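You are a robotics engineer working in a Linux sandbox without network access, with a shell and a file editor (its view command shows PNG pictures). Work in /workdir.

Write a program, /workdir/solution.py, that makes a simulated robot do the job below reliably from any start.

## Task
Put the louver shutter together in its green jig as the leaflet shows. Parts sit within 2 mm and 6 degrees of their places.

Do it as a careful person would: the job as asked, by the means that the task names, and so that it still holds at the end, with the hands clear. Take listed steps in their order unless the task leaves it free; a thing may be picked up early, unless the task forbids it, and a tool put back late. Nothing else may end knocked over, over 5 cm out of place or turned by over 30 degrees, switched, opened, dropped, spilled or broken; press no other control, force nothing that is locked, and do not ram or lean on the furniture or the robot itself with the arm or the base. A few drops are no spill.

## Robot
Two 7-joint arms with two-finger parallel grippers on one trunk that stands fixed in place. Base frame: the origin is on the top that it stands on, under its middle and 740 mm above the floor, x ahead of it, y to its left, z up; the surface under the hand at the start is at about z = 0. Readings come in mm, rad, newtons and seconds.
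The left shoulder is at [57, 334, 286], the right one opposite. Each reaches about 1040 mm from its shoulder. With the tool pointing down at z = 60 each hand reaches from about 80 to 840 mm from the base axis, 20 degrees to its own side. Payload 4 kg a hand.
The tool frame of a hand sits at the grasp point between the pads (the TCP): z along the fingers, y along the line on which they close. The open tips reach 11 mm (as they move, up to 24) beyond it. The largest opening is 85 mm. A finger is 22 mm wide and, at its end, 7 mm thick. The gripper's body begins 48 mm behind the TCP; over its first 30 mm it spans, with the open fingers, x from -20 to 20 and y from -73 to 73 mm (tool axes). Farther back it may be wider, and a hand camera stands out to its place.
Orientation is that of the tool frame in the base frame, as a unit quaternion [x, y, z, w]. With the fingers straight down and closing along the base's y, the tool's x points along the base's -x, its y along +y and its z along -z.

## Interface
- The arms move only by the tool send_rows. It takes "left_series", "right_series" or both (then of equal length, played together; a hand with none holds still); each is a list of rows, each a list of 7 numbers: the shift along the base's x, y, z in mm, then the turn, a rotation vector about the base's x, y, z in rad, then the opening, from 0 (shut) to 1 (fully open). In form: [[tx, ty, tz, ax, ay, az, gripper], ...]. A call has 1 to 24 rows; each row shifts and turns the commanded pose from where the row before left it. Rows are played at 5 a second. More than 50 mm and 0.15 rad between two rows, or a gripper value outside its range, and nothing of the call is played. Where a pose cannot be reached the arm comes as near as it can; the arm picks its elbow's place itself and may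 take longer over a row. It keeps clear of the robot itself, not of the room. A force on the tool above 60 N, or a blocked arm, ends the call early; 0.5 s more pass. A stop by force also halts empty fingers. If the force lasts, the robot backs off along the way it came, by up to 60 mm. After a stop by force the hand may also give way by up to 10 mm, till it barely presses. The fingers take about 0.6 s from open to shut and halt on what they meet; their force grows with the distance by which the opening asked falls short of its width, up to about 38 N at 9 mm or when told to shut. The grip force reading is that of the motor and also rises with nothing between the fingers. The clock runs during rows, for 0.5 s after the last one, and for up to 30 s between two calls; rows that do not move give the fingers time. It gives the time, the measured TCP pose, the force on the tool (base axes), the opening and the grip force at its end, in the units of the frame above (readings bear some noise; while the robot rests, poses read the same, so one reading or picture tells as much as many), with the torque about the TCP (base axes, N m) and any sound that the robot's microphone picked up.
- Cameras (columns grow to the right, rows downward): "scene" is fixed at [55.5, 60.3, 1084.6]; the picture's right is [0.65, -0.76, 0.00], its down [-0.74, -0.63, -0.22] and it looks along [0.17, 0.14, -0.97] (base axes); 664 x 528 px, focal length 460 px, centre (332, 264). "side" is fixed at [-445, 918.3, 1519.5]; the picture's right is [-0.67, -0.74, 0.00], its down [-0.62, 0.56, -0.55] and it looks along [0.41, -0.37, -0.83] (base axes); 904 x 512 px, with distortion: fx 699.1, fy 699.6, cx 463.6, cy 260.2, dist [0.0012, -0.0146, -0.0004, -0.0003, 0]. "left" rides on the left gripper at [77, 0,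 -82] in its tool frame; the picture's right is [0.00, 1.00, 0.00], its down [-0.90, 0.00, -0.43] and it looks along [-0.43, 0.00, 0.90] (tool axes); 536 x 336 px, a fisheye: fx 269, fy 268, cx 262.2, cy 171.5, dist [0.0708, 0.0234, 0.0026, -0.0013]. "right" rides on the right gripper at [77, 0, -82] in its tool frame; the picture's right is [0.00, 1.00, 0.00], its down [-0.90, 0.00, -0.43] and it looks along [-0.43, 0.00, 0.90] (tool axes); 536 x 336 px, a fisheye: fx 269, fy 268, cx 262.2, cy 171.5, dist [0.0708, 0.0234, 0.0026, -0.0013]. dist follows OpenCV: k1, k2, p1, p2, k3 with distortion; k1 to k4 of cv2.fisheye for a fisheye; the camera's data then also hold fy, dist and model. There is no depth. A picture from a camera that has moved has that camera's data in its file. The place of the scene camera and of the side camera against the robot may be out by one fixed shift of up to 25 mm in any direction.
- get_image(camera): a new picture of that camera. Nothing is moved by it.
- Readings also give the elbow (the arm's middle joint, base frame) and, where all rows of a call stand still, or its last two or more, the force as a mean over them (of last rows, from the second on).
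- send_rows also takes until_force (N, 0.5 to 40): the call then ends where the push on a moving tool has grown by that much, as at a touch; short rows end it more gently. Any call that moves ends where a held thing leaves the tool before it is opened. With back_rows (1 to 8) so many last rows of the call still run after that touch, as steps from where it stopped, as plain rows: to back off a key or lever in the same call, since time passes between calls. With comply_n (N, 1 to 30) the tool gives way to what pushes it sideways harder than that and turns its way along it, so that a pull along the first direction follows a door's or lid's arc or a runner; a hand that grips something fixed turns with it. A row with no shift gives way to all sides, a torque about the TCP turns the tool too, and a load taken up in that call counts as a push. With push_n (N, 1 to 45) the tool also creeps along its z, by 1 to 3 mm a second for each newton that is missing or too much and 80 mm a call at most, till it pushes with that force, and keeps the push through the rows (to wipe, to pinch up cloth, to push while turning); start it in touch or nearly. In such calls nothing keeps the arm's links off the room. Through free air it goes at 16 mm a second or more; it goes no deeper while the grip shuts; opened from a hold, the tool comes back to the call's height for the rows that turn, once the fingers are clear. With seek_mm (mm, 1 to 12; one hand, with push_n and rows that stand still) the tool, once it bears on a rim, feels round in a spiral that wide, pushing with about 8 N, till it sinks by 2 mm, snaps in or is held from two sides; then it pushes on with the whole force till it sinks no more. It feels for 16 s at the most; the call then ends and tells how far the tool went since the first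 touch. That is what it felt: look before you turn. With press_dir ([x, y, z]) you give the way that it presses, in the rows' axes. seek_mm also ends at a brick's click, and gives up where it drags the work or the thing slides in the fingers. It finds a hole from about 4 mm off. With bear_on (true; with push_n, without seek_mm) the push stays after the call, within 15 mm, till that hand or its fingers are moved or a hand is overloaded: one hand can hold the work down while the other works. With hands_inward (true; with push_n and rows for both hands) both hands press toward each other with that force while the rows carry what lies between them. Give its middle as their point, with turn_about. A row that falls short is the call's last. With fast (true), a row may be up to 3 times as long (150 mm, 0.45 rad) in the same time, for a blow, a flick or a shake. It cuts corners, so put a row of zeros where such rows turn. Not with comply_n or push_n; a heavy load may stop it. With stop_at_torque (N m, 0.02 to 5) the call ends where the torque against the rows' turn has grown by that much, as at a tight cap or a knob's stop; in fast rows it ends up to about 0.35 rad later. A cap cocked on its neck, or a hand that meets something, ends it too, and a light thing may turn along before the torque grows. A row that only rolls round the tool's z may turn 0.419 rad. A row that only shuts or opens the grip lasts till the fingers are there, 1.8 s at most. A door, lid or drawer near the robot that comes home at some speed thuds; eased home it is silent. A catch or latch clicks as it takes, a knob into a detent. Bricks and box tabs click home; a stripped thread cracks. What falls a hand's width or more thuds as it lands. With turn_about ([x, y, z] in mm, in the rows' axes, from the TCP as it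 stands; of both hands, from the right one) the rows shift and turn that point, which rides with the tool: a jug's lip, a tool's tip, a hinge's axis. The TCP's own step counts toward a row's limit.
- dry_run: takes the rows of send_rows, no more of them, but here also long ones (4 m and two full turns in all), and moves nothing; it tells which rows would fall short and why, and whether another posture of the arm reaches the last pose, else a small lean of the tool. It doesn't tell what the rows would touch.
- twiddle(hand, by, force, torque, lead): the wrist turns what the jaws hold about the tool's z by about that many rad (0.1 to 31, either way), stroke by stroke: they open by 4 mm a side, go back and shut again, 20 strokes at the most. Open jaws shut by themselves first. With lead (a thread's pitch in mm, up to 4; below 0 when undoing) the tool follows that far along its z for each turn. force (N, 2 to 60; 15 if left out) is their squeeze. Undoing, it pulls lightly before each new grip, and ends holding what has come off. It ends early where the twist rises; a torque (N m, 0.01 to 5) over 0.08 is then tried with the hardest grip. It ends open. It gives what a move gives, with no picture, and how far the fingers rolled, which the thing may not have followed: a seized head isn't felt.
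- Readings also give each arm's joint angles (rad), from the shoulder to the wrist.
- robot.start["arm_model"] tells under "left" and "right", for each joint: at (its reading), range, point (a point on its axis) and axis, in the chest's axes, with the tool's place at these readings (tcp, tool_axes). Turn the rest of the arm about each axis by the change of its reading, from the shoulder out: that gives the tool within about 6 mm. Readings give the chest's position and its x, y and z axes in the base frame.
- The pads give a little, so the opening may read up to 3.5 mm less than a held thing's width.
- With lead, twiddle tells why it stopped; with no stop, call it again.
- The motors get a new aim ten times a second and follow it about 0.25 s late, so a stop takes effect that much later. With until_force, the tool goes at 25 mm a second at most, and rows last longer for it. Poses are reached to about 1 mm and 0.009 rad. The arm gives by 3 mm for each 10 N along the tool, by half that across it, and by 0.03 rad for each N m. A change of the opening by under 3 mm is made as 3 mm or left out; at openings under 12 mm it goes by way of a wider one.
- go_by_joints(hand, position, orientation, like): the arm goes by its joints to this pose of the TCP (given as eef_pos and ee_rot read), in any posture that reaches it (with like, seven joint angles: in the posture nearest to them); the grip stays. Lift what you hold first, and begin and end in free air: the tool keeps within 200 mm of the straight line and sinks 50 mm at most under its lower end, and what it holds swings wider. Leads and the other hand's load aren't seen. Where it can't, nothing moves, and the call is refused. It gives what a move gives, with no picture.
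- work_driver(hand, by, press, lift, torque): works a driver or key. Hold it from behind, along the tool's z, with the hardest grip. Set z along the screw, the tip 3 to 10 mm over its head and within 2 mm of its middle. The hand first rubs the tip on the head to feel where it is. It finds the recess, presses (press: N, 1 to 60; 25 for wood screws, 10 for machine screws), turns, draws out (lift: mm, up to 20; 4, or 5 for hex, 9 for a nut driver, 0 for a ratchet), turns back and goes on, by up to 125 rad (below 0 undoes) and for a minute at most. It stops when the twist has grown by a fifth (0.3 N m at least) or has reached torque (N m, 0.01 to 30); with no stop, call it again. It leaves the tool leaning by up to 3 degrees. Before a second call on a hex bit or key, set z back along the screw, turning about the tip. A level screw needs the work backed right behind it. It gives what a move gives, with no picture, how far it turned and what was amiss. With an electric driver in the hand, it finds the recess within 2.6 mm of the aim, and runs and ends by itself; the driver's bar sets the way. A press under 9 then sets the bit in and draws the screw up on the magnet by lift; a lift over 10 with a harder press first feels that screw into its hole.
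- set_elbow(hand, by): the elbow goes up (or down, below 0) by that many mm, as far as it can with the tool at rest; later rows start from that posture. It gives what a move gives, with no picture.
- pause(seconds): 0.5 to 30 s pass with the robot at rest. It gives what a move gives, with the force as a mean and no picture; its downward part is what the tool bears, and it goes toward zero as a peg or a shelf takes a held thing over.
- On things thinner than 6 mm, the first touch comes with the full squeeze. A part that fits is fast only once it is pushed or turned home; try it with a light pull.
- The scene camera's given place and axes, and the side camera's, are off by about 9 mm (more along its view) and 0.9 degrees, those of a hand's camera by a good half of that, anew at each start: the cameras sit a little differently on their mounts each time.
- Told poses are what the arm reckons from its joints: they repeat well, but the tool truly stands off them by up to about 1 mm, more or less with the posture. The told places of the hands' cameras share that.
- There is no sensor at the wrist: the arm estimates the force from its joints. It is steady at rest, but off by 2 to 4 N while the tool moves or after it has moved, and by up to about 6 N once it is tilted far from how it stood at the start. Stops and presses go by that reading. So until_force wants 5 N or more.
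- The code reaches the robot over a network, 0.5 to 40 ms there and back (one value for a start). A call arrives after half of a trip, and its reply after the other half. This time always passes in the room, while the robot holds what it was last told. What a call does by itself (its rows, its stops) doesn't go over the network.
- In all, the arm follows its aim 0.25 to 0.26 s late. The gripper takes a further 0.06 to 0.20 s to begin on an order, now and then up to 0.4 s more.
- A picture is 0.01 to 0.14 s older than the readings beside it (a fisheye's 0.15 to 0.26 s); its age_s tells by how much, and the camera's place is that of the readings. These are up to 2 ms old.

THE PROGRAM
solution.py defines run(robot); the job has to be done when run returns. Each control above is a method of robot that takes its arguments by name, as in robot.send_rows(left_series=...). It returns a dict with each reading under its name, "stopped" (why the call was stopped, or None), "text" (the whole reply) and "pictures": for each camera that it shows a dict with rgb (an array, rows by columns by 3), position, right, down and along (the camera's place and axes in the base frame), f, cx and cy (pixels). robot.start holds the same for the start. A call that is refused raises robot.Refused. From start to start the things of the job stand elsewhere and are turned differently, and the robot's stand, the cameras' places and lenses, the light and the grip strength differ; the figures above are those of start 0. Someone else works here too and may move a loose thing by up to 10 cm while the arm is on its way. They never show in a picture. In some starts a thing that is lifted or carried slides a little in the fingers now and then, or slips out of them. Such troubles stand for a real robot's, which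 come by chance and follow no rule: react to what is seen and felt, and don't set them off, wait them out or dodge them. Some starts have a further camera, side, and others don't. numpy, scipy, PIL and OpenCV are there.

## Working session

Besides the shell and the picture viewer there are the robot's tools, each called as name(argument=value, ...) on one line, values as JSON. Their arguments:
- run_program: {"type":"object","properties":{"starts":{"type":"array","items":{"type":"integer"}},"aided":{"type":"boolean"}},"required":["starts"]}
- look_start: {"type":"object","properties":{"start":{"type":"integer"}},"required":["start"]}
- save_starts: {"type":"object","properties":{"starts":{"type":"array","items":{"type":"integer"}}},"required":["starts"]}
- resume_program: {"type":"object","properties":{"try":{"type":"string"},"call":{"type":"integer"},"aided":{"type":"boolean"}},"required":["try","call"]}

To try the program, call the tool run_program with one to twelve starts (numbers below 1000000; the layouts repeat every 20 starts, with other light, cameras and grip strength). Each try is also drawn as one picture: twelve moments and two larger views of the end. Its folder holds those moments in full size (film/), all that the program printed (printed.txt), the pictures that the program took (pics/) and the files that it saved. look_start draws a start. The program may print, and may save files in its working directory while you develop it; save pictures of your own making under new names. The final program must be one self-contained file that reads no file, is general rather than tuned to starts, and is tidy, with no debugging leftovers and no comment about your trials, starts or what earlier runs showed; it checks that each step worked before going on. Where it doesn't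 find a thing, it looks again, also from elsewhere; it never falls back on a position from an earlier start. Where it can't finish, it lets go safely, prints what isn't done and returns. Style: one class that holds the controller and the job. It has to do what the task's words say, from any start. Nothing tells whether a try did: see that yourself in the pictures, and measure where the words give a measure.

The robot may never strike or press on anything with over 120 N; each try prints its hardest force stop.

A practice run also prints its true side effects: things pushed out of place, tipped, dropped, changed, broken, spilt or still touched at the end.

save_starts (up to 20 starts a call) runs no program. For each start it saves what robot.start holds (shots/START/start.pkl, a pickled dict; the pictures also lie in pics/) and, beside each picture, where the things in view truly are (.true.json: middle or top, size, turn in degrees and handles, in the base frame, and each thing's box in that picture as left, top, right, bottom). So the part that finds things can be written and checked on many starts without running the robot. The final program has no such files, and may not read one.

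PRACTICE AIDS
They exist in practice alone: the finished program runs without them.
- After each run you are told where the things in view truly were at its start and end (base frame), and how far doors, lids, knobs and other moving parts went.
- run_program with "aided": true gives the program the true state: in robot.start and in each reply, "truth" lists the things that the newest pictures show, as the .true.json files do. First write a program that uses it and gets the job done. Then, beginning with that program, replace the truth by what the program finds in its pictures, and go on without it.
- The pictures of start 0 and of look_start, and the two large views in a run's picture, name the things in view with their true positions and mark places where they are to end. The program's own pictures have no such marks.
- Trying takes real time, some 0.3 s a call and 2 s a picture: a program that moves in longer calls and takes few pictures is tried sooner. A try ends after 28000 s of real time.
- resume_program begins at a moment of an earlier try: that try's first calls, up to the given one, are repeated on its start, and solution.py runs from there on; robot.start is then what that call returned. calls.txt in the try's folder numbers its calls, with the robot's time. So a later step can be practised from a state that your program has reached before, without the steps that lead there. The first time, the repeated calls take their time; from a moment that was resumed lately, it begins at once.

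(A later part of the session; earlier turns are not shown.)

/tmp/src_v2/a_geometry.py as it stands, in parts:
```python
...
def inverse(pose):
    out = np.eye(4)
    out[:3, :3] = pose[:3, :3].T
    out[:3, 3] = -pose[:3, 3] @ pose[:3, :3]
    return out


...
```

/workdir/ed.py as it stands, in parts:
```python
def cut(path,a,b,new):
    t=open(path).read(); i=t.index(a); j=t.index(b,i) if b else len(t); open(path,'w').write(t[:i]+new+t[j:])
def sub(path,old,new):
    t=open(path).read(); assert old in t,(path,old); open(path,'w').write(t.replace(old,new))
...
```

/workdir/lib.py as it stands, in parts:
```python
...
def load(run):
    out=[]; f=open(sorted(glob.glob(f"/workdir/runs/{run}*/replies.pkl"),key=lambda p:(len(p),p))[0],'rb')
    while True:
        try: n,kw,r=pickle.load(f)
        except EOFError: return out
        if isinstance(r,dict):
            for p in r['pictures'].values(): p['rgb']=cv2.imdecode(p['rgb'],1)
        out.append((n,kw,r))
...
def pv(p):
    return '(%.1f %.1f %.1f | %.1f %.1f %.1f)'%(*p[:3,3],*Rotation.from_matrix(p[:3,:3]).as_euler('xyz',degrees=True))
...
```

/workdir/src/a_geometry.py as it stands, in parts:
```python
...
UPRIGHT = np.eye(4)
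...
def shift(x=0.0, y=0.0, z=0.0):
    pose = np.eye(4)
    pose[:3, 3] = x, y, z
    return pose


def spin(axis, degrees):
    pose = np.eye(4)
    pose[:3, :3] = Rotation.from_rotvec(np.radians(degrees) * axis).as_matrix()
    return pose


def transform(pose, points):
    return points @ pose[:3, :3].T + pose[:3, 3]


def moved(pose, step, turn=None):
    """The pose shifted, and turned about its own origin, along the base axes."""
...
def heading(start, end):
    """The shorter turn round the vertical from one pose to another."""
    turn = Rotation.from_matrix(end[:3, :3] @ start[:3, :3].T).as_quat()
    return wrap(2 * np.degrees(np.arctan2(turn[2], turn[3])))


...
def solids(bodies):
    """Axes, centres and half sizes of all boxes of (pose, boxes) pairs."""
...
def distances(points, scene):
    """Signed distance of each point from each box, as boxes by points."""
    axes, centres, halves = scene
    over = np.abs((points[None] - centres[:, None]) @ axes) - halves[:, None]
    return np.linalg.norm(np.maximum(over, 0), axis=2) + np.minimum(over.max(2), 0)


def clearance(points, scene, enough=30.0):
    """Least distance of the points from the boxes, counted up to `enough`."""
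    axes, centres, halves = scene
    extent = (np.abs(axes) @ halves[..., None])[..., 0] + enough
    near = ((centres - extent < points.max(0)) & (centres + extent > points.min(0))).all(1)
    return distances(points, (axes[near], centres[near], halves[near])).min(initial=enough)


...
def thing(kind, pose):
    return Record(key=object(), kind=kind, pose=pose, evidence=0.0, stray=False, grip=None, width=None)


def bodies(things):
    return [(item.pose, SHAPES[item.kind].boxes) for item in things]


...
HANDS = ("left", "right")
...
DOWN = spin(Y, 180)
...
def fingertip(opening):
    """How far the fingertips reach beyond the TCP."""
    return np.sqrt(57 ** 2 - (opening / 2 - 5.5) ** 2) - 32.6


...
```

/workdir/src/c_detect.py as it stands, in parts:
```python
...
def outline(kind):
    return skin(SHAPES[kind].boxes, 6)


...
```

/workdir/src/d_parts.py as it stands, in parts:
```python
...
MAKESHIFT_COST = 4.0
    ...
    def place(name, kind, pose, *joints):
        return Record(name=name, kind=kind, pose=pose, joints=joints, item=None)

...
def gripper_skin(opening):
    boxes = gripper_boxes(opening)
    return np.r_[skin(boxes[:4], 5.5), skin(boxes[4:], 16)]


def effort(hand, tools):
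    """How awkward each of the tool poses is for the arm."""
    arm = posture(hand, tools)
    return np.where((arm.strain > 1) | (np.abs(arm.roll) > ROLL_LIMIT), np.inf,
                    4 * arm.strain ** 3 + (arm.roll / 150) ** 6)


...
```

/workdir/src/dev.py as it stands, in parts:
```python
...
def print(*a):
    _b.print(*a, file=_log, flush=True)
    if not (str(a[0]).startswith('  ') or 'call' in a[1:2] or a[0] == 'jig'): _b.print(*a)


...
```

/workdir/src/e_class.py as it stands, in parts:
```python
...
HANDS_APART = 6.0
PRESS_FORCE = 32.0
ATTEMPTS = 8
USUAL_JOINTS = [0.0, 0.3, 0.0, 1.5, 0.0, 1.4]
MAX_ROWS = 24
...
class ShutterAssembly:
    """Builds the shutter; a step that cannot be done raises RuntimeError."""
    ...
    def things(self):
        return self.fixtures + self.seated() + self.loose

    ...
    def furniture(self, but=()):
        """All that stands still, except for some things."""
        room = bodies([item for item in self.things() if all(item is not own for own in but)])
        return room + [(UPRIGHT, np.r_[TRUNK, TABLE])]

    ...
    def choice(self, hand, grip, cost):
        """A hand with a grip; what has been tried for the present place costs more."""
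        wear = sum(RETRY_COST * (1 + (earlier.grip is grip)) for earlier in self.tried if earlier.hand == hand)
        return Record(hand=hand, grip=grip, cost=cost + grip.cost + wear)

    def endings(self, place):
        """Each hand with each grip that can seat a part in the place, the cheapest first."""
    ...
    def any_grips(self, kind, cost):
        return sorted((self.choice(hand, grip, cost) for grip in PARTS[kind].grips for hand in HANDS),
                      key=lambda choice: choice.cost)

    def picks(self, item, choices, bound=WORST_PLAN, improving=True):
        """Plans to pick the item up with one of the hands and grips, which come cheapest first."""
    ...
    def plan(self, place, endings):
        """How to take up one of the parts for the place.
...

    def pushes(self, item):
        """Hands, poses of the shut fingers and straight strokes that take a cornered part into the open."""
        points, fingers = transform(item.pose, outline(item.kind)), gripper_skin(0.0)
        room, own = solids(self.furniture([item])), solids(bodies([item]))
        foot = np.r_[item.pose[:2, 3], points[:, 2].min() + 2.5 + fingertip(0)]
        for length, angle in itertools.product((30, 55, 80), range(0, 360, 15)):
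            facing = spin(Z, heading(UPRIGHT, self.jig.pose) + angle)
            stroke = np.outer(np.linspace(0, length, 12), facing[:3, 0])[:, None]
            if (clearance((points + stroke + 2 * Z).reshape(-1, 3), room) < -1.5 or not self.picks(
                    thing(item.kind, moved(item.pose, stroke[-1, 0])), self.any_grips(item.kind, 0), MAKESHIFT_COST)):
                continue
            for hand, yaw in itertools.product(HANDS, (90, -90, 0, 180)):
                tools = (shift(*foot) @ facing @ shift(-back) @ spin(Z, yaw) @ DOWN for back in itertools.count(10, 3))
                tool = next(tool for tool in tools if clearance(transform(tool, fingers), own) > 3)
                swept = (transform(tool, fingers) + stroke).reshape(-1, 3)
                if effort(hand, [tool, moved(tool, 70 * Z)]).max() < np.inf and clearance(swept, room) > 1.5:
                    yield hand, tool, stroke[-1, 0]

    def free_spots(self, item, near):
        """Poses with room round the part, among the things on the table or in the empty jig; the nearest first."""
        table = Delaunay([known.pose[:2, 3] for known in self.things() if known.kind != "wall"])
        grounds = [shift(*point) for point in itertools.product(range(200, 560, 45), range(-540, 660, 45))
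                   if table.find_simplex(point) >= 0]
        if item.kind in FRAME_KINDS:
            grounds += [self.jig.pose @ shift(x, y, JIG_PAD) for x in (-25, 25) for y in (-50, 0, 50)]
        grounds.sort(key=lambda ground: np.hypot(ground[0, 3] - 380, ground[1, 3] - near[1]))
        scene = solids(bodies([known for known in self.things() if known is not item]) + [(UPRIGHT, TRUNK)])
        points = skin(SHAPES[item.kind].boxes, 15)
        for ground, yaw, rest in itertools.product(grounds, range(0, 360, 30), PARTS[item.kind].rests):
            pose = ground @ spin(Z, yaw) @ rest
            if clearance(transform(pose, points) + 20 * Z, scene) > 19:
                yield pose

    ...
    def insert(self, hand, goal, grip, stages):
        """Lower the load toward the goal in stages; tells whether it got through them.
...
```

run_program(starts=[20,29])

```text
start 20: the program ran to its end; ended at 1971 s after 962 calls; force stops 0; side effects: none; picture: runs/030_start20/film.png
truly, at the start (base frame, mm): hinge stile middle [205.0, 453.0, 14.0], turned 174.0 degrees; plain stile middle [284.0, 532.0, 14.0], turned 177.0 degrees; shutter rail middle [339.0, -200.0, 14.0], turned 176.0 degrees; cover strip middle [277.0, 590.0, 5.0], turned 0.0 degrees; shutter rail middle [520.0, -81.0, 14.0], turned -79.0 degrees; cover strip middle [319.0, 653.0, 5.0], turned 0.0 degrees; corner peg middle [336.0, -14.0, 19.0], turned 83.0 degrees; corner peg middle [262.0, 12.0, 19.0], turned 154.0 degrees; corner peg middle [366.0, -59.0, 19.0], turned 104.0 degrees; corner peg middle [349.0, 18.0, 19.0], turned -73.0 degrees; louver slat middle [202.0, -26.0, 22.0], turned -90.0 degrees; louver slat middle [202.0, -54.0, 22.0], turned -90.0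 degrees; louver slat middle [202.0, -82.0, 22.0], turned -90.0 degrees; louver slat middle [202.0, -110.0, 22.0], turned -90.0 degrees; louver slat middle [202.0, -138.0, 22.0], turned -90.0 degrees; louver slat middle [202.0, -166.0, 22.0], turned -90.0 degrees
truly, at the end (base frame, mm): hinge stile middle [156.0, 221.0, 26.0], turned -90.0 degrees; plain stile middle [315.0, 221.0, 26.0], turned -90.0 degrees; shutter rail middle [238.0, 90.0, 26.0], turned -90.0 degrees; cover strip middle [277.0, 590.0, 5.0], turned 0.0 degrees; shutter rail middle [237.0, 350.0, 26.0], turned 90.0 degrees; cover strip middle [319.0, 653.0, 5.0], turned 0.0 degrees; corner peg middle [160.0, 90.0, 34.0], turned 57.0 degrees; corner peg middle [159.0, 351.0, 34.0], turned 33.0 degrees; corner peg middle [316.0, 351.0, 34.0], turned 146.0 degrees; corner peg middle [315.0, 90.0, 34.0], turned -32.0 degrees; louver slat middle [238.0, 307.0, 28.0], turned -90.0 degrees; louver slat middle [237.0, 278.0, 28.0], turned -90.0 degrees; louver slat middle [237.0, 249.0, 28.0], turned -90.0 degrees; louver slat middle [238.0, 220.0, 28.0], turned -90.0 degrees; louver slat middle [238.0, 191.0, 28.0], turned -90.0 degrees; louver slat middle [223.0, 32.0, 3.0], turned 92.0 degrees
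peg 2: the right hand did not get through: stopped in row 6 (right hand): the held thing left the tool; the commanded pose is now the measured one
slat 6: the left hand did not get through: stopped in row 12 (left hand): the held thing left the tool; the commanded pose is now the measured one
slat 7: there was no way to take hold of the slat
slat 7: no slat is to be seen
slat 7: no slat is to be seen
slat 7: no slat is to be seen
slat 7: no slat is to be seen
slat 7: no slat is to be seen
slat 7: no slat is to be seen
slat 7: no slat is to be seen
Giving up: slat 7 could not be put in.
Not done: slat 7, cover 1, cover 2

start 29: the program ran to its end; ended at 1102 s after 696 calls; force stops 0; side effects: none; picture: runs/030_start29/film.png
truly, at the start (base frame, mm): hinge stile middle [338.0, 385.0, 14.0], turned -178.0 degrees; plain stile middle [366.0, 469.0, 14.0], turned 175.0 degrees; shutter rail middle [430.0, -128.0, 14.0], turned 5.0 degrees; cover strip middle [308.0, 572.0, 5.0], turned 3.0 degrees; shutter rail middle [514.0, -183.0, 14.0], turned 1.0 degrees; cover strip middle [456.0, 641.0, 5.0], turned 5.0 degrees; corner peg middle [512.0, -34.0, 19.0], turned 131.0 degrees; corner peg middle [653.0, -72.0, 19.0], turned -27.0 degrees; corner peg middle [566.0, -178.0, 19.0], turned -16.0 degrees; corner peg middle [195.0, 26.0, 19.0], turned -59.0 degrees; louver slat middle [302.0, -76.0, 22.0], turned -90.0 degrees; louver slat middle [302.0, -104.0, 22.0], turned -90.0 degrees; louver slat middle [302.0, -132.0, 22.0], turned -90.0 degrees; louver slat middle [302.0, -160.0, 22.0], turned -90.0 degrees; louver slat middle [302.0, -188.0, 22.0], turned -90.0 degrees; louver slat middle [302.0, -216.0, 22.0], turned -90.0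 degrees
truly, at the end (base frame, mm): hinge stile middle [256.0, 170.0, 26.0], turned -90.0 degrees; plain stile middle [415.0, 170.0, 26.0], turned -90.0 degrees; shutter rail middle [336.0, 299.0, 26.0], turned 90.0 degrees; cover strip middle [415.0, 168.0, 45.0], turned -90.0 degrees; shutter rail middle [337.0, 39.0, 26.0], turned -90.0 degrees; cover strip middle [258.0, 169.0, 45.0], turned -89.0 degrees; corner peg middle [259.0, 39.0, 34.0], turned 169.0 degrees; corner peg middle [415.0, 299.0, 34.0], turned -101.0 degrees; corner peg middle [416.0, 39.0, 34.0], turned 11.0 degrees; corner peg middle [258.0, 299.0, 34.0], turned -168.0 degrees; louver slat middle [338.0, 256.0, 28.0], turned -90.0 degrees; louver slat middle [338.0, 227.0, 28.0], turned -90.0 degrees; louver slat middle [338.0, 198.0, 28.0], turned -90.0 degrees; louver slat middle [338.0, 169.0, 28.0], turned -90.0 degrees; louver slat middle [337.0, 140.0, 28.0], turned -90.0 degrees; louver slat middle [338.0, 111.0, 28.0], turned -90.0 degrees
plain stile: the left hand did not get through: stopped in row 4 (left hand): the held thing left the tool; the commanded pose is now the measured one
slat 1: the slat did not come up: stopped in row 3 (right hand): the held thing left the tool; the commanded pose is now the measured one
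slat 1: the slat did not come up: stopped in row 3 (left hand): the held thing left the tool; the commanded pose is now the measured one
The shutter is together.
```

View /workdir/runs/030_start20/film.png

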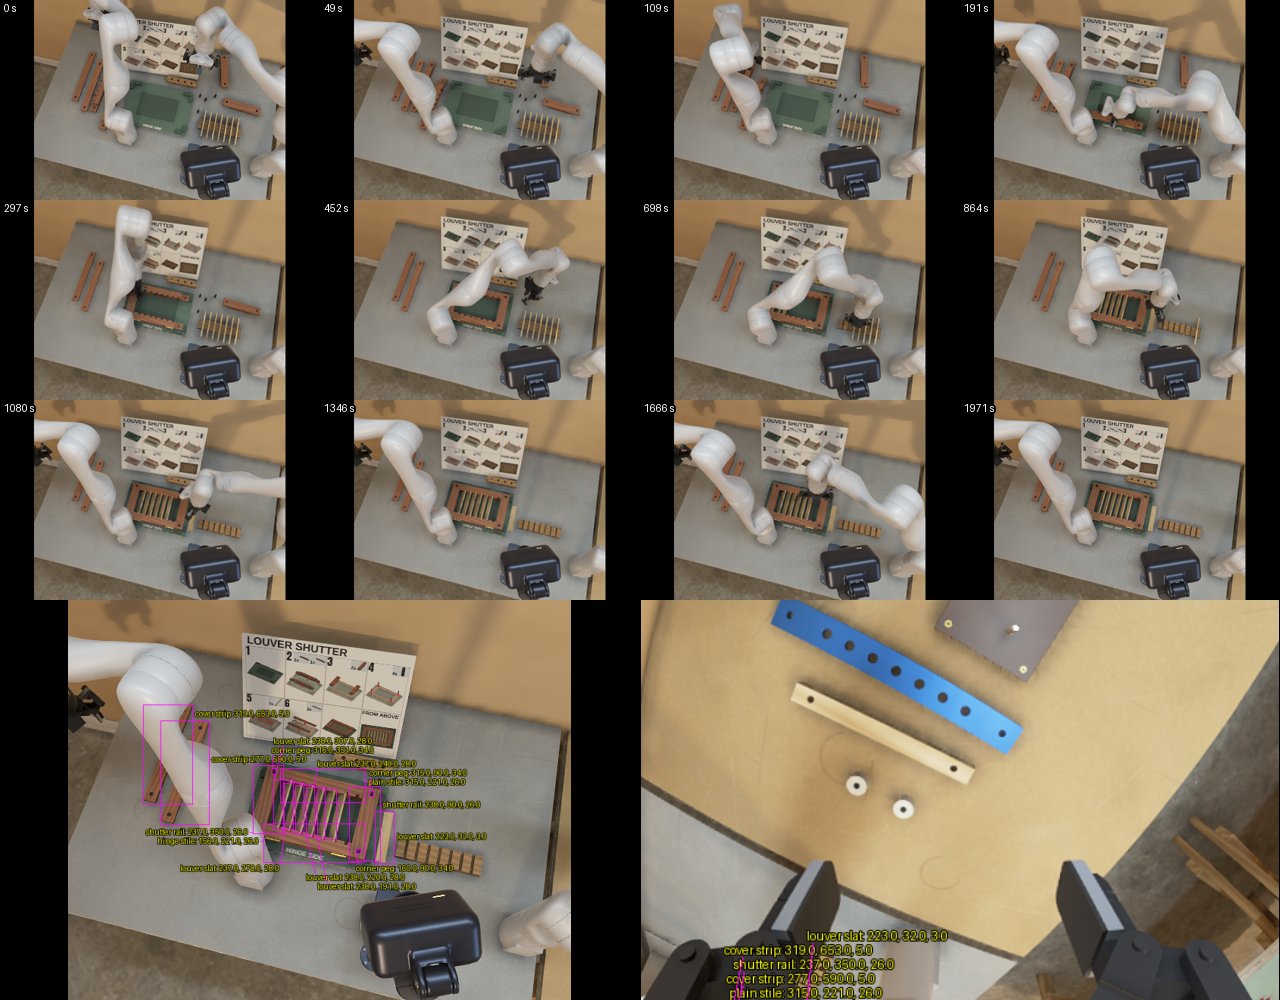

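```bash
cd /workdir && cp solution.py /tmp/final_v1.py && ls runs/030_start20 runs/030_start20/film; ls runs/030_start20/pics | wc -l;  ls runs/030_start20/pics | tail -30; grep -n "left the tool" runs/030_start20/calls.txt | cut -c1-200
```

```text
runs/030_start20:
calls.txt
film
film.png
pics
printed.txt
solution.py

runs/030_start20/film:
00_0s.png
01_49s.png
02_109s.png
03_191s.png
04_297s.png
05_452s.png
06_698s.png
07_864s.png
08_1080s.png
09_1346s.png
10_1666s.png
11_1971s.png
396
944_left.json
944_left.png
948_right.json
948_right.png
951_right.json
951_right.png
954_right.json
954_right.png
957_right.json
957_right.png
960_right.json
960_right.png
965_right.json
965_right.png
969_right.json
969_right.png
973_right.json
973_right.png
978_right.json
978_right.png
982_right.json
982_right.png
986_right.json
986_right.png
993_left.json
993_left.png
996_left.json
996_left.png
999_left.json
999_left.png
```

```bash
cd /workdir && cat ed.py lib.py one.py && cat src/c_detect.py
```

```text
def cut(path,a,b,new):
    t=open(path).read(); i=t.index(a); j=t.index(b,i) if b else len(t); open(path,'w').write(t[:i]+new+t[j:])
def sub(path,old,new):
    t=open(path).read(); assert old in t,(path,old); open(path,'w').write(t.replace(old,new))
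A,B,C,D,E=('/workdir/src/'+n for n in ('a_geometry.py','b_vision.py','c_detect.py','d_parts.py','e_class.py'))
import glob,pickle,sys,time
_time=time
for _p in sorted(glob.glob('/workdir/src/[a-y]_*.py')): exec(compile(open(_p).read(),_p,'exec'))
np.set_printoptions(precision=2,suppress=True,linewidth=170)
def load(run):
    out=[]; f=open(sorted(glob.glob(f"/workdir/runs/{run}*/replies.pkl"),key=lambda p:(len(p),p))[0],'rb')
    while True:
        try: n,kw,r=pickle.load(f)
        except EOFError: return out
        if isinstance(r,dict):
            for p in r['pictures'].values(): p['rgb']=cv2.imdecode(p['rgb'],1)
        out.append((n,kw,r))
class End(Exception): pass
class Replay:
    class Refused(Exception): pass
    def __init__(s,run,stop=None): s.log=load(run); s.start=s.log[0][2]; s.n=0; s.stop=stop
    def checkpoint(s,job): pass
    def mishap(s,job): pass
    def true(s,item): return ''
    def __getattr__(s,name):
        def call(**kw):
            if s.n+1>=len(s.log) or s.n==s.stop: raise End()
            s.n+=1; n,k,r=s.log[s.n]
            if n!=name: raise End(f'diverged at {s.n}: {n} vs {name}')
            if isinstance(r,str): raise s.Refused(r)
            return r
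        return call
def pv(p):
    return '(%.1f %.1f %.1f | %.1f %.1f %.1f)'%(*p[:3,3],*Rotation.from_matrix(p[:3,:3]).as_euler('xyz',degrees=True))
def draw(view,items,others=(),s=2,crop=None):
    im=cv2.resize(view.rgb[...,::-1].astype(np.uint8),None,fx=s,fy=s,interpolation=cv2.INTER_CUBIC)
    edge=cv2.Canny(cv2.resize((view.clear>.99).astype(np.uint8)*255,None,fx=s,fy=s),50,100)>0; im[edge]=(255,0,0)
    for m in match_all([view],list(items),list(others),2):
        px=project(view,transform(m.item.pose,m.points))
        for a,w,e in zip(px,m.weights,m.error):
            cv2.circle(im,tuple(np.round((a+.5)*s-.5).astype(int)),1 if s>2 else 0,(0,255,255) if w>0 and abs(e)<1.2 else (255,0,255),-1)
    return im
# rebuild the job and a view at one picture of a run
from lib import *
def at(run,call):
    log=load(run); d=sorted(glob.glob(f'runs/{run}*/'),key=len)[0]
    f=[f for f in sorted(glob.glob(d+'state_*.pkl')) if int(f[-7:-4])<=call][-1]
    job=ShutterAssembly.__new__(ShutterAssembly); vars(job).update({'tried':[],'losses':{},**pickle.load(open(f,'rb'))})
    class R:
        def pause(s,**k): return log[s.i-1][2]
        def get_image(s,**k): return log[s.i][2]
        def true(s,i): return ''
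    job.robot=R()
    def view(i):
        assert log[i][0]=='get_image',[j for j in range(max(i-15,0),min(i+15,len(log))) if log[j][0]=='get_image']
        job.robot.i=i; return job.picture(log[i][1]['camera'])
    return job,log,view


# ---------------------------------------------------------------- finding things

CELL, VOXEL = 2.0, 3.0
COLOURS = {**dict.fromkeys(("hinge stile", "plain stile", "rail", "cover"), "red"),
           **dict.fromkeys(("slat", "rack", "peg block"), "tan"), "peg": "dark"}


def around(centre):
    return [(middle - 250, middle + 250) for middle in centre[:2]]


def log_colours(view):
    logs = np.log(cv2.GaussianBlur(view.rgb, (0, 0), 0.7) + 6)
    return np.dstack([logs[..., 0] - logs[..., 1], logs[..., 2] - logs[..., 1], logs.mean(2)])


def table_colour(views):
    """The grey table's colour in the pictures of one camera."""
    colours = np.concatenate([log_colours(view)[view.clear > 0.99][::7] for view in views])
    grey = (np.abs(colours[:, :2] - [0.04, -0.06]) < 0.15).all(1) & (colours[:, 2] > np.log(70))
    return np.median(colours[grey], axis=0)


def colour_mask(view, colour):
    """How surely each pixel that shows the room has the named colour, from 0 to 1."""
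    if colour not in view.masks:
        red, blue, light = np.moveaxis(log_colours(view) - view.mount.table, 2, 0)
        tan = (-blue - 0.15 + 0.25 * np.maximum(light, 0), 0.05 - red - 0.7 * blue, red + 0.02)
        margins = {"green": (-red - 0.08, -red - blue - 0.15),
                   "red": (red - 0.18, red + 0.7 * blue - 0.09),
                   "tan": tan, "pale": (*tan, (light + 0.25) / 3, 0.2 - red),
                   "dark": ((-light - 0.62) / 4, red + 0.04, 0.25 - red)}[colour]
        view.masks[colour] = np.clip(0.5 + np.min(margins, axis=0) / 0.08, 0, 1).astype(np.float32)
    return view.masks[colour] * view.clear


@functools.lru_cache(maxsize=None)
def outline(kind):
    return skin(SHAPES[kind].boxes, 6)


def credence(views, item, known):
    """The evidence for a part, less if it floats, sticks in another thing or lacks its colour."""
    scene = solids(bodies(known) + [(UPRIGHT, TABLE)])
    unsupported = max(abs(clearance(transform(item.pose, outline(item.kind)), scene)) - 2.5, 0)
    spine = transform(item.pose, np.outer(np.linspace(-0.8, 0.8, 9), long_axis(item.kind)))
    coloured, seen = sum(
        ~hidden(camera(view)[:3, 3], spine, scene)
        @ sample(np.dstack([colour_mask(view, COLOURS[item.kind]), view.clear]), project(view, spine)[None])[0]
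        for view in views)
    return evidence(views, item, known) - min(0.06 * unsupported, 0.25) - 0.4 * max(1 - coloured / (0.7 * seen + 1), 0)


def overhead(views, colour, heights, area):
    """A map of the table: how surely the views agree on that colour at all the heights."""
    grid = np.stack(np.meshgrid(*[np.arange(*span, CELL) for span in area], indexing="ij"), -1)
    masks = [np.dstack([colour_mask(view, colour), view.clear]) for view in views]
    layers = []
    for height in heights:
        points = np.dstack([grid, np.full(grid.shape[:2], height)])
        total = np.zeros(grid.shape)
        for view, mask in zip(views, masks):
            nearness = 300 ** 2 / ((points - camera(view)[:3, 3]) ** 2).sum(2, keepdims=True)
            total += sample(mask, project(view, points)) * nearness ** 2
        layers.append(total[..., 0] / (total[..., 1] + 0.002))
    return np.min(layers, axis=0).astype(np.float32) ** 2


def find_patches(chart, area, boxes, border, least):
    """Planar poses at which the boxes stand out in a map, the clearest first."""
    middles, halves = boxes.mean(1)[:, :2], (boxes[:, 1] - boxes[:, 0])[:, :2] / 2
    extent = np.abs(boxes[..., :2]).max((0, 1))
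    reach = int((np.linalg.norm(extent) + border) / CELL) + 1
    grid = np.stack(np.mgrid[-reach:reach + 1, -reach:reach + 1], -1) * CELL
    best, best_yaw = np.zeros_like(chart), np.zeros_like(chart)
    for yaw in np.arange(0, 180, max(2.0, 250 / extent.max())):
        outside = (np.abs((grid @ spin(Z, yaw)[:2, :2])[:, :, None] - middles) - halves).max(3).min(2)
        inner = np.clip(0.5 - outside / CELL, 0, 1)
        rim = np.clip(0.5 - (outside - border) / CELL, 0, 1) - inner
        score = cv2.filter2D(chart, -1, inner / inner.sum() - rim / rim.sum(), borderType=cv2.BORDER_CONSTANT)
        best_yaw[score > best] = yaw
        best = np.maximum(best, score)
    peaks = np.argwhere((best == maximum_filter(best, int(extent.min() + 3) | 1)) & (best > least))
    return [shift(area[0][0] + i * CELL, area[1][0] + j * CELL) @ spin(Z, best_yaw[i, j])
            for i, j in sorted(peaks, key=lambda peak: -best[tuple(peak)])]


def footprint(colour, heights, boxes, border, least, guesses):
    """How a thing shows in a map, and the kinds and poses that such a patch may stand for."""
    return Record(colour=colour, heights=heights, boxes=np.array(boxes), border=border, least=least, guesses=guesses)


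RACK_PLACES = [shift(0, RACK_PITCH * k, 22) for k in range(-3, 4)]
FIXTURES = [
    footprint("tan", [31], [transform(place, SHAPES["slat"].boxes[0]) for place in RACK_PLACES], 11, 0.15,
              [("full rack", np.eye(4))]),
    footprint("tan", [15], [block(34, 160, 0, 0)], 10, 0.5, [("peg block", np.eye(4))]),
]
LOOSE_PARTS = [
    footprint("red", [8], [block(300, 34, 0, 0)], 10, 0.4,
              [("cover", shift(z=4.5))] + [(kind, shift(z=14) @ spin(Z, yaw))
                                           for kind in ("hinge stile", "plain stile") for yaw in (0, 180)]),
    footprint("red", [20], [block(190, 40, 0, 0)], 10, 0.4, [("rail", shift(z=14))]),
    footprint("dark", [8, 19, 30], [block(9, 9, 0, 0)], 6, 0.15, [("peg", shift(z=PEG_LENGTH / 2))]),
    footprint("dark", [5], [block(38, 9, 0, 0)], 5, 0.2, [("peg", shift(z=PEG_RADIUS) @ spin(Y, 90))]),
]


def resting(item, spread=8.0):
    """The unknown of a thing that can only slide and turn on its support."""
    return unknown(item, (spread, spread, 0.05), (0.01, 0.01, spread))


def recognise(views, area, footprints, kinds, known, least=0.6):
    """The things of these kinds in the area that the pictures confirm, apart from the known ones."""
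    found = []
    for mark in footprints:
        if not any(kind in kinds for kind, _ in mark.guesses):
            continue
        chart = overhead(views, mark.colour, mark.heights, area)
        for patch in find_patches(chart, area, mark.boxes, mark.border, mark.least)[:12]:
            if clearance(patch[None, :3, 3] + mark.heights[0] * Z, solids(bodies(known + found))) < 2:
                continue
            guesses = [thing(kind, patch @ rest) for kind, rest in mark.guesses]
            for guess in guesses:
                near = nearest_views(views, guess)
                fit(near, [guess], known + found, [resting(guess)], (5, 3, 2))
                guess.evidence = (credence if guess.kind in PARTS else evidence)(near, guess, known + found)
            best = max(guesses, key=lambda guess: guess.evidence)
            if 0.5 < best.evidence < 0.72: print('   seen', best.kind, pv(best.pose), [float(round(g.evidence, 2)) for g in guesses])  #dbg
            if best.evidence > least:
                found.append(best)
    return found


def unexplained(views, kind, area, known):
    """Lumps of points over the area where the views agree on a colour that no known thing accounts for."""
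    colour, scene = COLOURS[kind], solids(bodies(known))
    same = solids(bodies([item for item in known if COLOURS.get(item.kind) == colour]))
    maps = []
    for view in views:
        eye, ends = camera(view)[:3, 3], sight_ends(view, 3)
        rays = ends.reshape(-1, 3)
        depth = entries(eye, rays, scene, 0.5).min(0, initial=1) * np.linalg.norm(rays - eye, axis=1)
        depth, novel = (cv2.resize(values.reshape(ends.shape[:2]).astype(np.float32), view.clear.shape[::-1])
                        for values in (depth, ~hidden(eye, rays, same, grow=1.5)))
        match = colour_mask(view, colour)
        maps.append(np.dstack([view.clear, match, match * novel, depth]))
    grid = np.stack(np.meshgrid(*[np.arange(*span, VOXEL) for span in (*area, (2, 75))], indexing="ij"), -1)
    filled = np.zeros(grid.shape[:3], bool)
    for level in range(grid.shape[2]):
        points, votes, weighed = grid[:, :, level], 0, 1e-6
        for view, chart in zip(views, maps):
            values = sample(chart, project(view, points))
            distance = np.linalg.norm(points - camera(view)[:3, 3], axis=2, keepdims=True)
            vote = values[..., :3] * (distance < values[..., 3:])
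            votes, weighed = votes + vote, weighed + vote * (300 / distance) ** 3
        filled[..., level] = (votes[..., 1] > 1.8) & (votes[..., 2] > 1.2) & (weighed[..., 1] > 0.8 * weighed[..., 0])
    lumps = label(maximum_filter(filled, 3))[0][filled]
    return [grid[filled][lumps == n] for n, size in Counter(lumps).most_common() if 8 < size < 30 * len(outline(kind))]


def poses_in_lump(kind, lump, points):
    """Poses in which a part would lie along a lump; other points on the same line count too."""
    half = np.linalg.norm(long_axis(kind))
    radius = np.sort(SHAPES[kind].boxes[0, 1])[1] + 6
    for _ in range(3):
        middle = lump.mean(0)
        axis = np.linalg.svd(lump - middle, full_matrices=False)[2][0]
        along = (points - middle) @ axis
        inside = (np.linalg.norm(np.cross(points - middle, axis), axis=1) < radius) & (np.abs(along) < 1.6 * half)
        if inside.sum() < 8:
            return []
        lump = points[inside]
    first, last = np.percentile(along[inside], (0.5, 99.5))
    if not 0.5 * half < last - first < 2.3 * half + 15:
        return []
    frame, turns = shift(*middle), []
    across = unit(np.cross(Z + 1e-3 * X, axis))
    frame[:3, :3] = np.c_[axis, across, np.cross(axis, across)]
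    for flip, roll in itertools.product((0, 180), range(0, 360, 30)):
        turn = spin(Z, flip) @ spin(X, roll) @ spin(Y, 90 * (kind == "peg"))
        if not any(np.allclose(turn @ alike, earlier) for alike in PARTS[kind].alike for earlier in turns):
            turns.append(turn)
    return [frame @ shift((first + last) / 2) @ turn for turn in turns]


def flat_slats(views, area):
    """Poses of pale patches with the size of a slat's face, at any height."""
    face = np.array([block(2 * SLAT[1, 0], 2 * SLAT[1, 2], 0, 0)])
    return [patch @ shift(z=height - SLAT[1, 1]) @ spin(X, 90) for height in (6, 15, 24, 35, 46)
            for patch in find_patches(overhead(views, "pale", [height], area), area, face, 6, 0.2)[:3]]


def find_stray(views, kind, area, known, hints):
    """A part of this kind that lies anyhow in the area or near one of the hinted poses; None without one."""
    def best_of(poses, view_count, reaches):
        guesses, distinct = [thing(kind, pose) for pose in poses], []
        for guess in guesses:
            near = nearest_views(views, guess, view_count)
            fit(near, [guess], known, [unknown(guess, 8, 12)], reaches)
            guess.evidence = credence(near, guess, known)
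        for guess in sorted(guesses, key=lambda guess: -guess.evidence):
            if len(distinct) < 5 and all(max(gap(nearest_alike(guess, own.pose), own.pose)) > 8 for own in distinct):
                distinct.append(guess)
        return distinct

    lumps = unexplained(views, kind, area, known)
    pairs = [np.r_[one, two] for one, two in itertools.combinations(lumps[:6], 2)
             if np.linalg.norm(one.mean(0) - two.mean(0)) < 2 * long_axis(kind).max()]
    poses = [pose for lump in lumps[:10] + pairs for pose in poses_in_lump(kind, lump, np.concatenate(lumps))]
    rough = best_of(poses + (flat_slats(views, area) if kind == "slat" else []), 3, (10, 6, 3))
    steps = [step * unit(long_axis(kind)) for step in range(-36, 37, 6) if abs(step) < long_axis(kind).max()]
    closer = best_of([guess.pose @ shift(*step) for guess in rough for step in steps] + hints, 3, (8, 4, 3))
    final = best_of([guess.pose for guess in closer], 6, (4, 3, 2, 2))
    print('  stray', kind, [len(l) for l in lumps[:10]], [(float(round(g.evidence, 2)), pv(g.pose)) for g in final[:2]])  #dbg
    return next((guess for guess in final if guess.evidence > 0.55), None)


def shown(view, item):
    """The share of the thing that lies in the clear part of the picture."""
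    points = transform(item.pose, SHAPES[item.kind].edges[::4, :3])
    return sample(view.clear, project(view, points)[None]).mean()


def nearest_views(views, item, count=5):
    """The views that show most of the thing, from closest by."""
    def worth(view):
        return shown(view, item) / np.linalg.norm(camera(view)[:3, 3] - item.pose[:3, 3])
    return sorted(views, key=worth, reverse=True)[:count]


def find_jig(views, area):
    """The jig, roughly placed, or None; its lettering tells the hinge side."""
    chart = overhead(views, "green", [JIG_HEIGHT], area)
    patches = find_patches(chart, area, SHAPES["jig"].boxes[:1], 30, 0.4)
    if not patches:
        return None

    def green_at_lettering(pose):
        strip = transform(pose, skin([box(-112, -96, -45, 45, 0, 0)], 4))
        return sample(chart, ((strip[None, :, :2] - np.array(area)[:, 0]) / CELL)[..., ::-1]).mean()
    return thing("jig", min((shift(z=JIG_HEIGHT) @ patches[0] @ spin(Z, yaw) for yaw in (0, 180)),
                            key=green_at_lettering))


def find_leaflet(views, jig):
    """The leaflet that stands somewhere behind the jig."""
    guesses = [thing("leaflet", shift(*jig.pose[:2, 3], 6) @ shift(x, y) @ spin(Z, yaw) @ spin(Y, LEAFLET_SLANT))
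               for x, y, yaw in itertools.product(range(165, 270, 25), range(-100, 101, 25), (-3, 3))]
    for guess in guesses:
        fit(views, [guess], [jig], [unknown(guess, (20, 20, 0.1), (0.01, 0.01, 4))], (14, 7, 3))
        guess.evidence = evidence(views, guess, [jig])
    return max(guesses, key=lambda guess: guess.evidence)
```

```bash
cd /workdir && cat src/b_vision.py; ls runs | tail -40 | tr '\n' ' '; du -sh runs; df -h /workdir | tail -1
```

```text
# ---------------------------------------------------------------- measuring in pictures

def make_view(picture, mount, screens):
    """A hand camera's picture; `screens` are the robot's own bodies in front of it."""
    told = shift(*picture["position"])
    axes = np.c_[picture["right"], picture["down"], picture["along"]]
    told[:3, :3] = Rotation.from_matrix(axes).as_matrix()
    view = Record(rgb=picture["rgb"].astype(np.float32), told=told, mount=mount,
                  drift=Record(pose=np.eye(4)), masks={}, screens=screens, dist=list(picture["dist"]),
                  focal=np.array([picture["f"], picture["fy"]]),
                  centre=np.array([picture["cx"], picture["cy"]]))
    mask_screens(view)
    return view


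def camera(view):
    return view.told @ view.mount.pose @ view.drift.pose


def fisheye(view, angles):
    return angles * np.polyval(view.dist[::-1] + [1], angles ** 2)


def project(view, points):
    local = transform(inverse(camera(view)), points)
    radius = np.hypot(local[..., 0], local[..., 1]) + 1e-9
    angles = np.minimum(np.arctan2(radius, local[..., 2]), 1.5)
    return local[..., :2] * (fisheye(view, angles) / radius)[..., None] * view.focal + view.centre


def sight_ends(view, step):
    """For a grid of every so many pixels, the points where their lines of sight meet the table."""
    height, width = view.rgb.shape[:2]
    pixels = np.stack(np.meshgrid(np.arange(0, width, step), np.arange(0, height, step)), -1)
    flat = (pixels + (step - 1) / 2 - view.centre) / view.focal
    table = np.linspace(0, 1.5, 60)
    angles = np.interp(np.linalg.norm(flat, axis=2, keepdims=True), fisheye(view, table), table)
    rays = np.dstack([unit(flat) * np.sin(angles), np.cos(angles)]) @ camera(view)[:3, :3].T
    eye = camera(view)[:3, 3]
    return eye + rays * (eye[2] / np.maximum(-rays[..., 2:], 0.2))


def mask_screens(view):
    """Note in the view which pixels show the room, and not one of its screens."""
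    ends = sight_ends(view, 4)
    view.blockers = solids(view.screens)
    covered = hidden(camera(view)[:3, 3], ends.reshape(-1, 3), view.blockers, grow=2.0).reshape(ends.shape[:2])
    view.clear = cv2.resize((~covered).astype(np.float32), view.rgb.shape[1::-1])
    view.clear[:3] = view.clear[-3:] = view.clear[:, :3] = view.clear[:, -3:] = 0


def sample(image, pixels):
    """Values of the image at a grid of pixels; zero outside."""
    return cv2.remap(image, pixels.astype(np.float32), None, cv2.INTER_LINEAR)


def visible_edges(view, item, scene):
    """Edge samples of the thing that the view shows apart from their neighbours."""
    eye = camera(view)[:3, 3]
    own_eye = transform(inverse(item.pose), eye)
    edges = peg_outline(own_eye) if item.kind == "peg" else SHAPES[item.kind].edges
    sight = own_eye - edges[:, :3]
    distance = np.linalg.norm(sight, axis=1, keepdims=True)
    facing = (edges[:, 6:12].reshape(-1, 2, 3) @ sight[..., None])[..., 0] / distance
    breadth = facing * edges[:, 12:14] * view.focal[0] / distance
    blurred_crease = (facing.min(1) > 0) & (breadth.min(1) < 3)
    points = transform(item.pose, edges[:, :3])
    pixels = project(view, points)
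    usable = (facing.max(1) > 0.12) & ~blurred_crease
    usable &= ((pixels > 3) & (pixels < np.array(view.clear.shape[::-1]) - 4)).all(1)
    usable[usable] = ~hidden(eye, points[usable], scene)
    doubtful = usable & (sample(view.clear, pixels[None])[0] < 0.99)
    usable[doubtful] = ~hidden(eye, points[doubtful], view.blockers, grow=1.0)
    return edges[usable]


def tinted_face(item, edges):
    """A peg is darker or redder than all around it, a slat's top paler: that face's middle, edges and tints."""
    if item.kind == "peg":
        return item.pose[:3, 3], np.full(len(edges), True), np.array([[-0.18, -0.18, -0.18], [1.5, -1.5, 0]])
    up = item.pose[2, :3]
    normal = np.sign(up) * (np.abs(up) == np.abs(up).max())
    bounding = (edges[:, 6:12].reshape(-1, 2, 3) @ normal).max(1) > 0.9
    return transform(item.pose, normal * SLAT[1]), bounding, np.array([[1, 1, -0.8]])


def match_edges(view, item, scene, reach):
    """For each visible edge sample, the picture's edge within `reach` pixels across it."""
    edges = visible_edges(view, item, scene)
    if len(edges) < 3:
        return None
    points = transform(item.pose, edges[:, :3])
    pixels = project(view, points)
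    along = unit(project(view, points + 0.1 * edges[:, 3:6] @ item.pose[:3, :3].T) - pixels)
    across = along[:, ::-1] * [-1, 1]
    steps = np.arange(-reach - 3, reach + 3.01, 0.5)
    lines = pixels[:, None] + across[:, None] * steps[:, None]
    lines = np.clip([lines + side * along[:, None] for side in (-1.5, -0.5, 0.5, 1.5)],
                    0, np.array(view.rgb.shape[1::-1]) - 1)
    profiles = np.mean([sample(view.rgb, grid) for grid in lines], axis=0)
    gain = np.clip(140 / (profiles.mean((1, 2), keepdims=True) + 25), 0.9, 2.2)
    slopes = 2 * gain * gaussian_filter1d(profiles, 1.8, axis=1, order=1)
    light = slopes.mean(2)
    strength = np.sqrt(light ** 2 + 4 * ((slopes - light[..., None]) ** 2).sum(2))
    if item.kind in ("peg", "slat"):
        middle, bounding, tints = tinted_face(item, edges)
        inward = ((project(view, middle) - pixels) * across).sum(1, keepdims=True)
        strength[bounding] = (slopes * np.sign(inward)[..., None] @ tints.T).max(2, initial=0)[bounding]
    peaks = (strength == maximum_filter(strength, (1, 3))) & (np.abs(steps) <= reach)
    best = (peaks * strength ** 0.5 * np.exp(-(steps / reach) ** 2)).argmax(1).clip(1, len(steps) - 2)
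    rows = np.arange(len(edges))
    before, peak, after = (strength[rows, best + k] for k in (-1, 0, 1))
    bend = np.minimum(before - 2 * peak + after, -1e-6)
    error = steps[best] + np.clip(0.25 * (before - after) / bend, -0.5, 0.5)
    weights = np.where(peaks[rows, best] & (peak > 4), np.minimum(peak / 10, 1), 0)
    if item.kind == "peg":  # Blur makes so thin a thing look thinner or thicker all round.
        side = np.sign(inward[:, 0])
        error -= side * np.clip(weights @ (side * error) / (weights.sum() + 1), -0.6, 0.6)
    return Record(view=view, item=item, points=edges[:, :3], across=across, error=error,
                  pixels=pixels + error[:, None] * across, weights=weights)


def match_all(views, items, others, reach):
    matches = []
    for item in items:
        screens = {other.key: other for other in items + others if other is not item or item.kind != "peg"}
        scene = solids(bodies(screens.values()))
        matches += [match_edges(view, item, scene, reach) for view in views]
    return [match for match in matches if match]


def unknown(owner, shifts, turns, axes=np.eye(3)):
    """A pose to be fitted, with its spread (mm and degrees) along the given axes."""
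    both = np.kron(np.eye(2), axes)
    spread = np.r_[np.ones(3) * shifts, np.radians(np.ones(3) * turns)]
    return Record(owner=owner, prior=owner.pose, precision=both @ np.diag(spread ** -2) @ both.T)


def sensitivity(match, unknowns):
    """Errors of the matched samples in pixels, and their change with each unknown."""
    view, item = match.view, match.item
    points = transform(item.pose, match.points)
    probes = project(view, points + 0.01 * np.vstack([np.zeros(3), np.eye(3)])[:, None])
    errors = ((probes - match.pixels) * match.across).sum(2)
    slope = (errors[1:] - errors[0]).T / 0.01
    pose = camera(view)
    by_item = np.c_[slope, np.cross(points - item.pose[:3, 3], slope)]
    by_camera = -np.c_[slope @ pose[:3, :3], np.cross(points - pose[:3, 3], slope) @ pose[:3, :3]]
    columns = [by_item * (u.owner is item) + by_camera * (u.owner is view.mount or u.owner is view.drift)
               for u in unknowns]
    return errors[0], np.hstack(columns)


def fit(views, items, others, unknowns, reaches):
    """Adjust the unknown poses till the edges of the items lie on those of the pictures."""
    for reach in reaches:
        matches = match_all(views, items, others, reach)
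        for _ in range(3):
            normal = block_diag(*[u.precision for u in unknowns])
            pull = np.concatenate([u.precision @ offset(u.owner.pose, u.prior) for u in unknowns])
            for match in matches:
                errors, change = sensitivity(match, unknowns)
                weighted = change.T * match.weights / (1 + (4 * errors / reach) ** 2)
                normal += weighted @ change
                pull -= weighted @ errors
            for u, step in zip(unknowns, np.linalg.solve(normal, pull).reshape(-1, 6)):
                u.owner.pose = moved(u.owner.pose, step[:3], step[3:])


def evidence(views, item, others):
    """The share of the thing's visible edges that the pictures confirm."""
    votes = [m.weights * np.exp(-(m.error / 1.2) ** 2) for m in match_all(views, [item], others, 2)]
    return sum(vote.sum() for vote in votes) / (sum(len(vote) for vote in votes) + 5)


def best_fit(view, spread, others, guesses, reaches):
    """Fit the owner of the unknown from each guessed pose and keep the best confirmed result."""
    item, results = spread.owner, []
    for item.pose in guesses:
        fit([view], [item], others, [spread], reaches)
        change = offset(spread.prior, item.pose)
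        results.append((evidence([view], item, others) - 0.05 * np.sqrt(change @ spread.precision @ change), item.pose))
    item.pose = max(results, key=lambda result: result[0])[1]
016_start3 017_start3 018_start3 019_start3 020_start1 020_start2 020_start5 020_start6 021_start0 021_start1 021_start10 021_start12 021_start2 021_start4 021_start5 021_start6 022_start1 022_start11 022_start3 022_start6 022_start7 022_start8 024_start0 024_start10 024_start12 024_start4 025_start12 026_start12 027_start0 027_start13 027_start14 027_start15 027_start17 027_start18 027_start19 027_start9 028_start19 029_start19 030_start20 030_start29 2.0G	runs
/dev/vda        252G  3.9G   78G   5% /
```

```bash
cd /workdir && cp -r src /tmp/src_v4 && cat > /tmp/e1.py <<'EOF'
import sys; sys.path.insert(0,'/workdir')
from ed import *
cut(E,'    def pushes(self, item):','    def free_spots','''    def pushes(self, item):
        """Hands, poses of the shut fingers and straight strokes that take a cornered part into the open."""
        points, fingers = transform(item.pose, outline(item.kind)), gripper_skin(0.0)
        room, own = solids(self.furniture([item])), solids(bodies([item]))
        foot = np.r_[item.pose[:2, 3], points[:, 2].min() + 2.5 + fingertip(0)]
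        for length, angle in itertools.product(PUSH_LENGTHS, range(0, 360, 15)):
            facing = spin(Z, heading(UPRIGHT, self.jig.pose) + angle)
            stroke = np.outer(np.linspace(0, length, 16), facing[:3, 0])[:, None]
            if (clearance((points + stroke + 2 * Z).reshape(-1, 3), room) < -1.5 or not self.picks(
                    thing(item.kind, moved(item.pose, stroke[-1, 0])), self.any_grips(item.kind, 0), MAKESHIFT_COST)):
                continue
            for side, hand, yaw in itertools.product((0, -4, 4), HANDS, (0, 180, 90, -90)):
                tools = (shift(*foot) @ facing @ shift(-back, side) @ spin(Z, yaw + 90) @ DOWN
                         for back in itertools.count(10, 3))
                tool = next(tool for tool in tools if clearance(transform(tool, fingers), own) > 3)
                swept = (transform(tool, fingers) + stroke).reshape(-1, 3)
                reached = [moved(tool, step + rise * Z) for step in stroke[[0, -1], 0] for rise in (0, 70)]
                if effort(hand, reached).max() < np.inf and clearance(swept, room) > 2:
                    yield hand, tool, stroke[-1, 0]

''')
sub(E,'PRESS_FORCE = 32.0\n','PRESS_FORCE = 32.0\nPUSH_LENGTHS = (30, 55, 80, 110, 140)\n')
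EOF
python3 /tmp/e1.py && ls runs/027_start*/state* | tr '\n' ' ' | sed 's/runs\///g; s/state_//g; s/.pkl//g' | cut -c1-2500
cat > /tmp/cover.py <<'EOF'
# offline: for random resting poses of a stray part, is there a plan or a push?
import sys; sys.path.insert(0,'/workdir')
from lib import *
import builtins
def mk(state):
    job=ShutterAssembly.__new__(ShutterAssembly); vars(job).update({'tried':[],'losses':{},'focus':None,**pickle.load(open('/workdir/runs/'+state,'rb'))})
    return job
state,kind,N=sys.argv[1],sys.argv[2],int(sys.argv[3])
rnd=np.random.default_rng(1)
job=mk(state); place=next(p for p in job.places if not p.item and p.kind==kind)
J=job.jig.pose; print(pv(J),place.name)
loose=[i for i in job.loose if i.kind==kind]; job.loose=[i for i in job.loose if i.kind!=kind]
src=loose[0].pose[:3,3]
room=solids(job.furniture())
flat={'slat':spin(X,90),'peg':spin(Y,90),'cover':np.eye(4)}[kind]
class Pushed(Exception): pass
def pf(item):
    raise Pushed(next(job.pushes(item),None))
job.push_free=pf
res=Counter(); n=0
while n<N:
    s=rnd.random(); src=loose[rnd.integers(len(loose))].pose[:3,3]; tgt=(J@rnd.choice([p for p in job.places if p.kind==kind]).pose)[:3,3]
    c=src*(1-s)+tgt*s+rnd.normal(0,25,3)
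    yaw=rnd.normal(0,20) if kind=='slat' else rnd.uniform(0,180)
    pose=shift(c[0],c[1],80)@spin(Z,yaw)@flat
    while True:
        d=clearance(transform(pose,outline(kind)),room)
        if d<0.3: break
        pose=moved(pose,-d*Z)
    pts=transform(pose,outline(kind)); touch=pts[distances(pts,room).min(0)<1.5]
    if len(touch)<4: continue
    try:
        if Delaunay(touch[:,:2]).find_simplex(pose[:2,3])<0: continue
    except Exception: continue
    n+=1
    it=thing(kind,pose); it.stray=True; job.loose.append(it); t0=time.time()
    try:
        p=job.plan(place,job.endings(place)); r='meet' if p.meeting else 'pick%d'%(p.cost>12)
    except Pushed as e: r='push' if e.args[0] else 'STUCK'
    res[r]+=1
    if r in('STUCK','push'): print(r,pv(inverse(J)@pose),'%.1f'%(time.time()-t0))
    job.loose.remove(it)
print(res)
EOF
python3 /tmp/cover.py 027_start19/state_350.pkl slat 80
```

```text
027_start13/057 027_start13/081 027_start13/108 027_start13/141 027_start13/168 027_start13/187 027_start13/189 027_start13/252 027_start13/272 027_start13/297 027_start13/305 027_start13/329 027_start13/409 027_start13/417 027_start13/465 027_start13/530 027_start13/560 027_start13/592 027_start13/625 027_start13/678 027_start13/742 027_start13/780 027_start13/827 027_start13/873 027_start13/911 027_start13/966 027_start14/058 027_start14/071 027_start14/084 027_start14/120 027_start14/144 027_start14/176 027_start14/203 027_start14/221 027_start14/245 027_start14/263 027_start14/285 027_start14/311 027_start14/340 027_start14/370 027_start14/399 027_start14/427 027_start14/454 027_start14/484 027_start14/527 027_start15/058 027_start15/070 027_start15/110 027_start15/113 027_start15/153 027_start15/186 027_start15/218 027_start15/241 027_start15/244 027_start15/302 027_start15/329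 027_start15/356 027_start15/387 027_start15/418 027_start15/446 027_start15/480 027_start15/511 027_start15/540 027_start15/572 027_start15/614 027_start17/057 027_start17/070 027_start17/082 027_start17/095 027_start17/131 027_start17/159 027_start17/191 027_start17/226 027_start17/254 027_start17/256 027_start17/318 027_start17/337 027_start17/362 027_start17/389 027_start17/426 027_start17/463 027_start17/495 027_start17/526 027_start17/558 027_start17/589 027_start17/631 027_start18/057 027_start18/064 027_start18/078 027_start18/146 027_start18/169 027_start18/200 027_start18/206 027_start18/249 027_start18/268 027_start18/291 027_start18/312 027_start18/337 027_start18/367 027_start18/399 027_start18/430 027_start18/462 027_start18/494 027_start18/522 027_start18/549 027_start18/592 027_start18/649 027_start19/057 027_start19/070 027_start19/082 027_start19/122 027_start19/146 027_start19/178 027_start19/210 027_start19/237 027_start19/239 027_start19/303 027_start19/323 027_start19/350 027_start19/382 027_start19/412 027_start19/440 027_start19/471 027_start19/502 027_start19/535 027_start19/568 027_start19/609 
(337.5 20.9 12.0 | 0.0 -0.0 0.0) slat 1
Counter({'meet': 79, 'pick1': 1})
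```

```bash
cd /workdir && cat > /tmp/gap.py <<'EOF'
import sys; sys.path.insert(0,'/workdir')
from lib import *
def mk(state,J):
    job=ShutterAssembly.__new__(ShutterAssembly); vars(job).update({'tried':[],'losses':{},'focus':None,**pickle.load(open('/workdir/runs/'+state,'rb'))})
    d=np.r_[J,0]-job.jig.pose[:3,3]*[1,1,0]
    for i in job.things(): i.pose=moved(i.pose,d)
    return job
class Pushed(Exception): pass
for Jxy in [(237,220),(237,20),(237,-80),(337,-80),(337,220),(287,70)]:
    job=mk('027_start19/state_502.pkl',Jxy); kind='slat'
    place=next(p for p in job.places if not p.item and p.kind==kind); J=job.jig.pose
    job.loose=[i for i in job.loose if i.kind!=kind]
    def pf(item): raise Pushed(next(job.pushes(item),None))
    job.push_free=pf; room=solids(job.furniture()); out=[]; t0=time.time(); tm=0
    for x,y,yaw in itertools.product((-70,-35,0,30),(-185.5,-188,-192,-197,-203,-208),(0,5)):
        pose=shift(*J[:2,3],2.9)@shift(x,y)@spin(Z,yaw)@spin(X,90)
        if clearance(transform(pose,outline(kind))+Z,room)<0: continue
        it=thing(kind,pose); it.stray=True; job.loose.append(it); t1=time.time()
        try:
            p=job.plan(place,job.endings(place)); r='m' if p.meeting else 'p'
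        except Pushed as e: r='push%d@%d'%(np.linalg.norm(e.args[0][2]),np.degrees(np.arctan2(*e.args[0][2][1::-1]))) if e.args[0] else 'STUCK'
        tm=max(tm,time.time()-t1)
        out.append(f'{x},{y},{yaw}:{r}') if len(r)>1 else None; job.loose.remove(it)
    print(Jxy,' '.join(out),'%.1f'%tm)
EOF
python3 /tmp/gap.py
```

```text
Still running in the background as job /tmp/bash_jobs.1000/439c9b2ae2e9 (pid 6781).
```

```bash
cat /tmp/bash_jobs.1000/439c9b2ae2e9/stdout; ps aux | grep gap.py | head -2
```

```text
agent     6806  0.0  0.0   4320  2668 ?        S    19:27   0:00 grep gap.py
```

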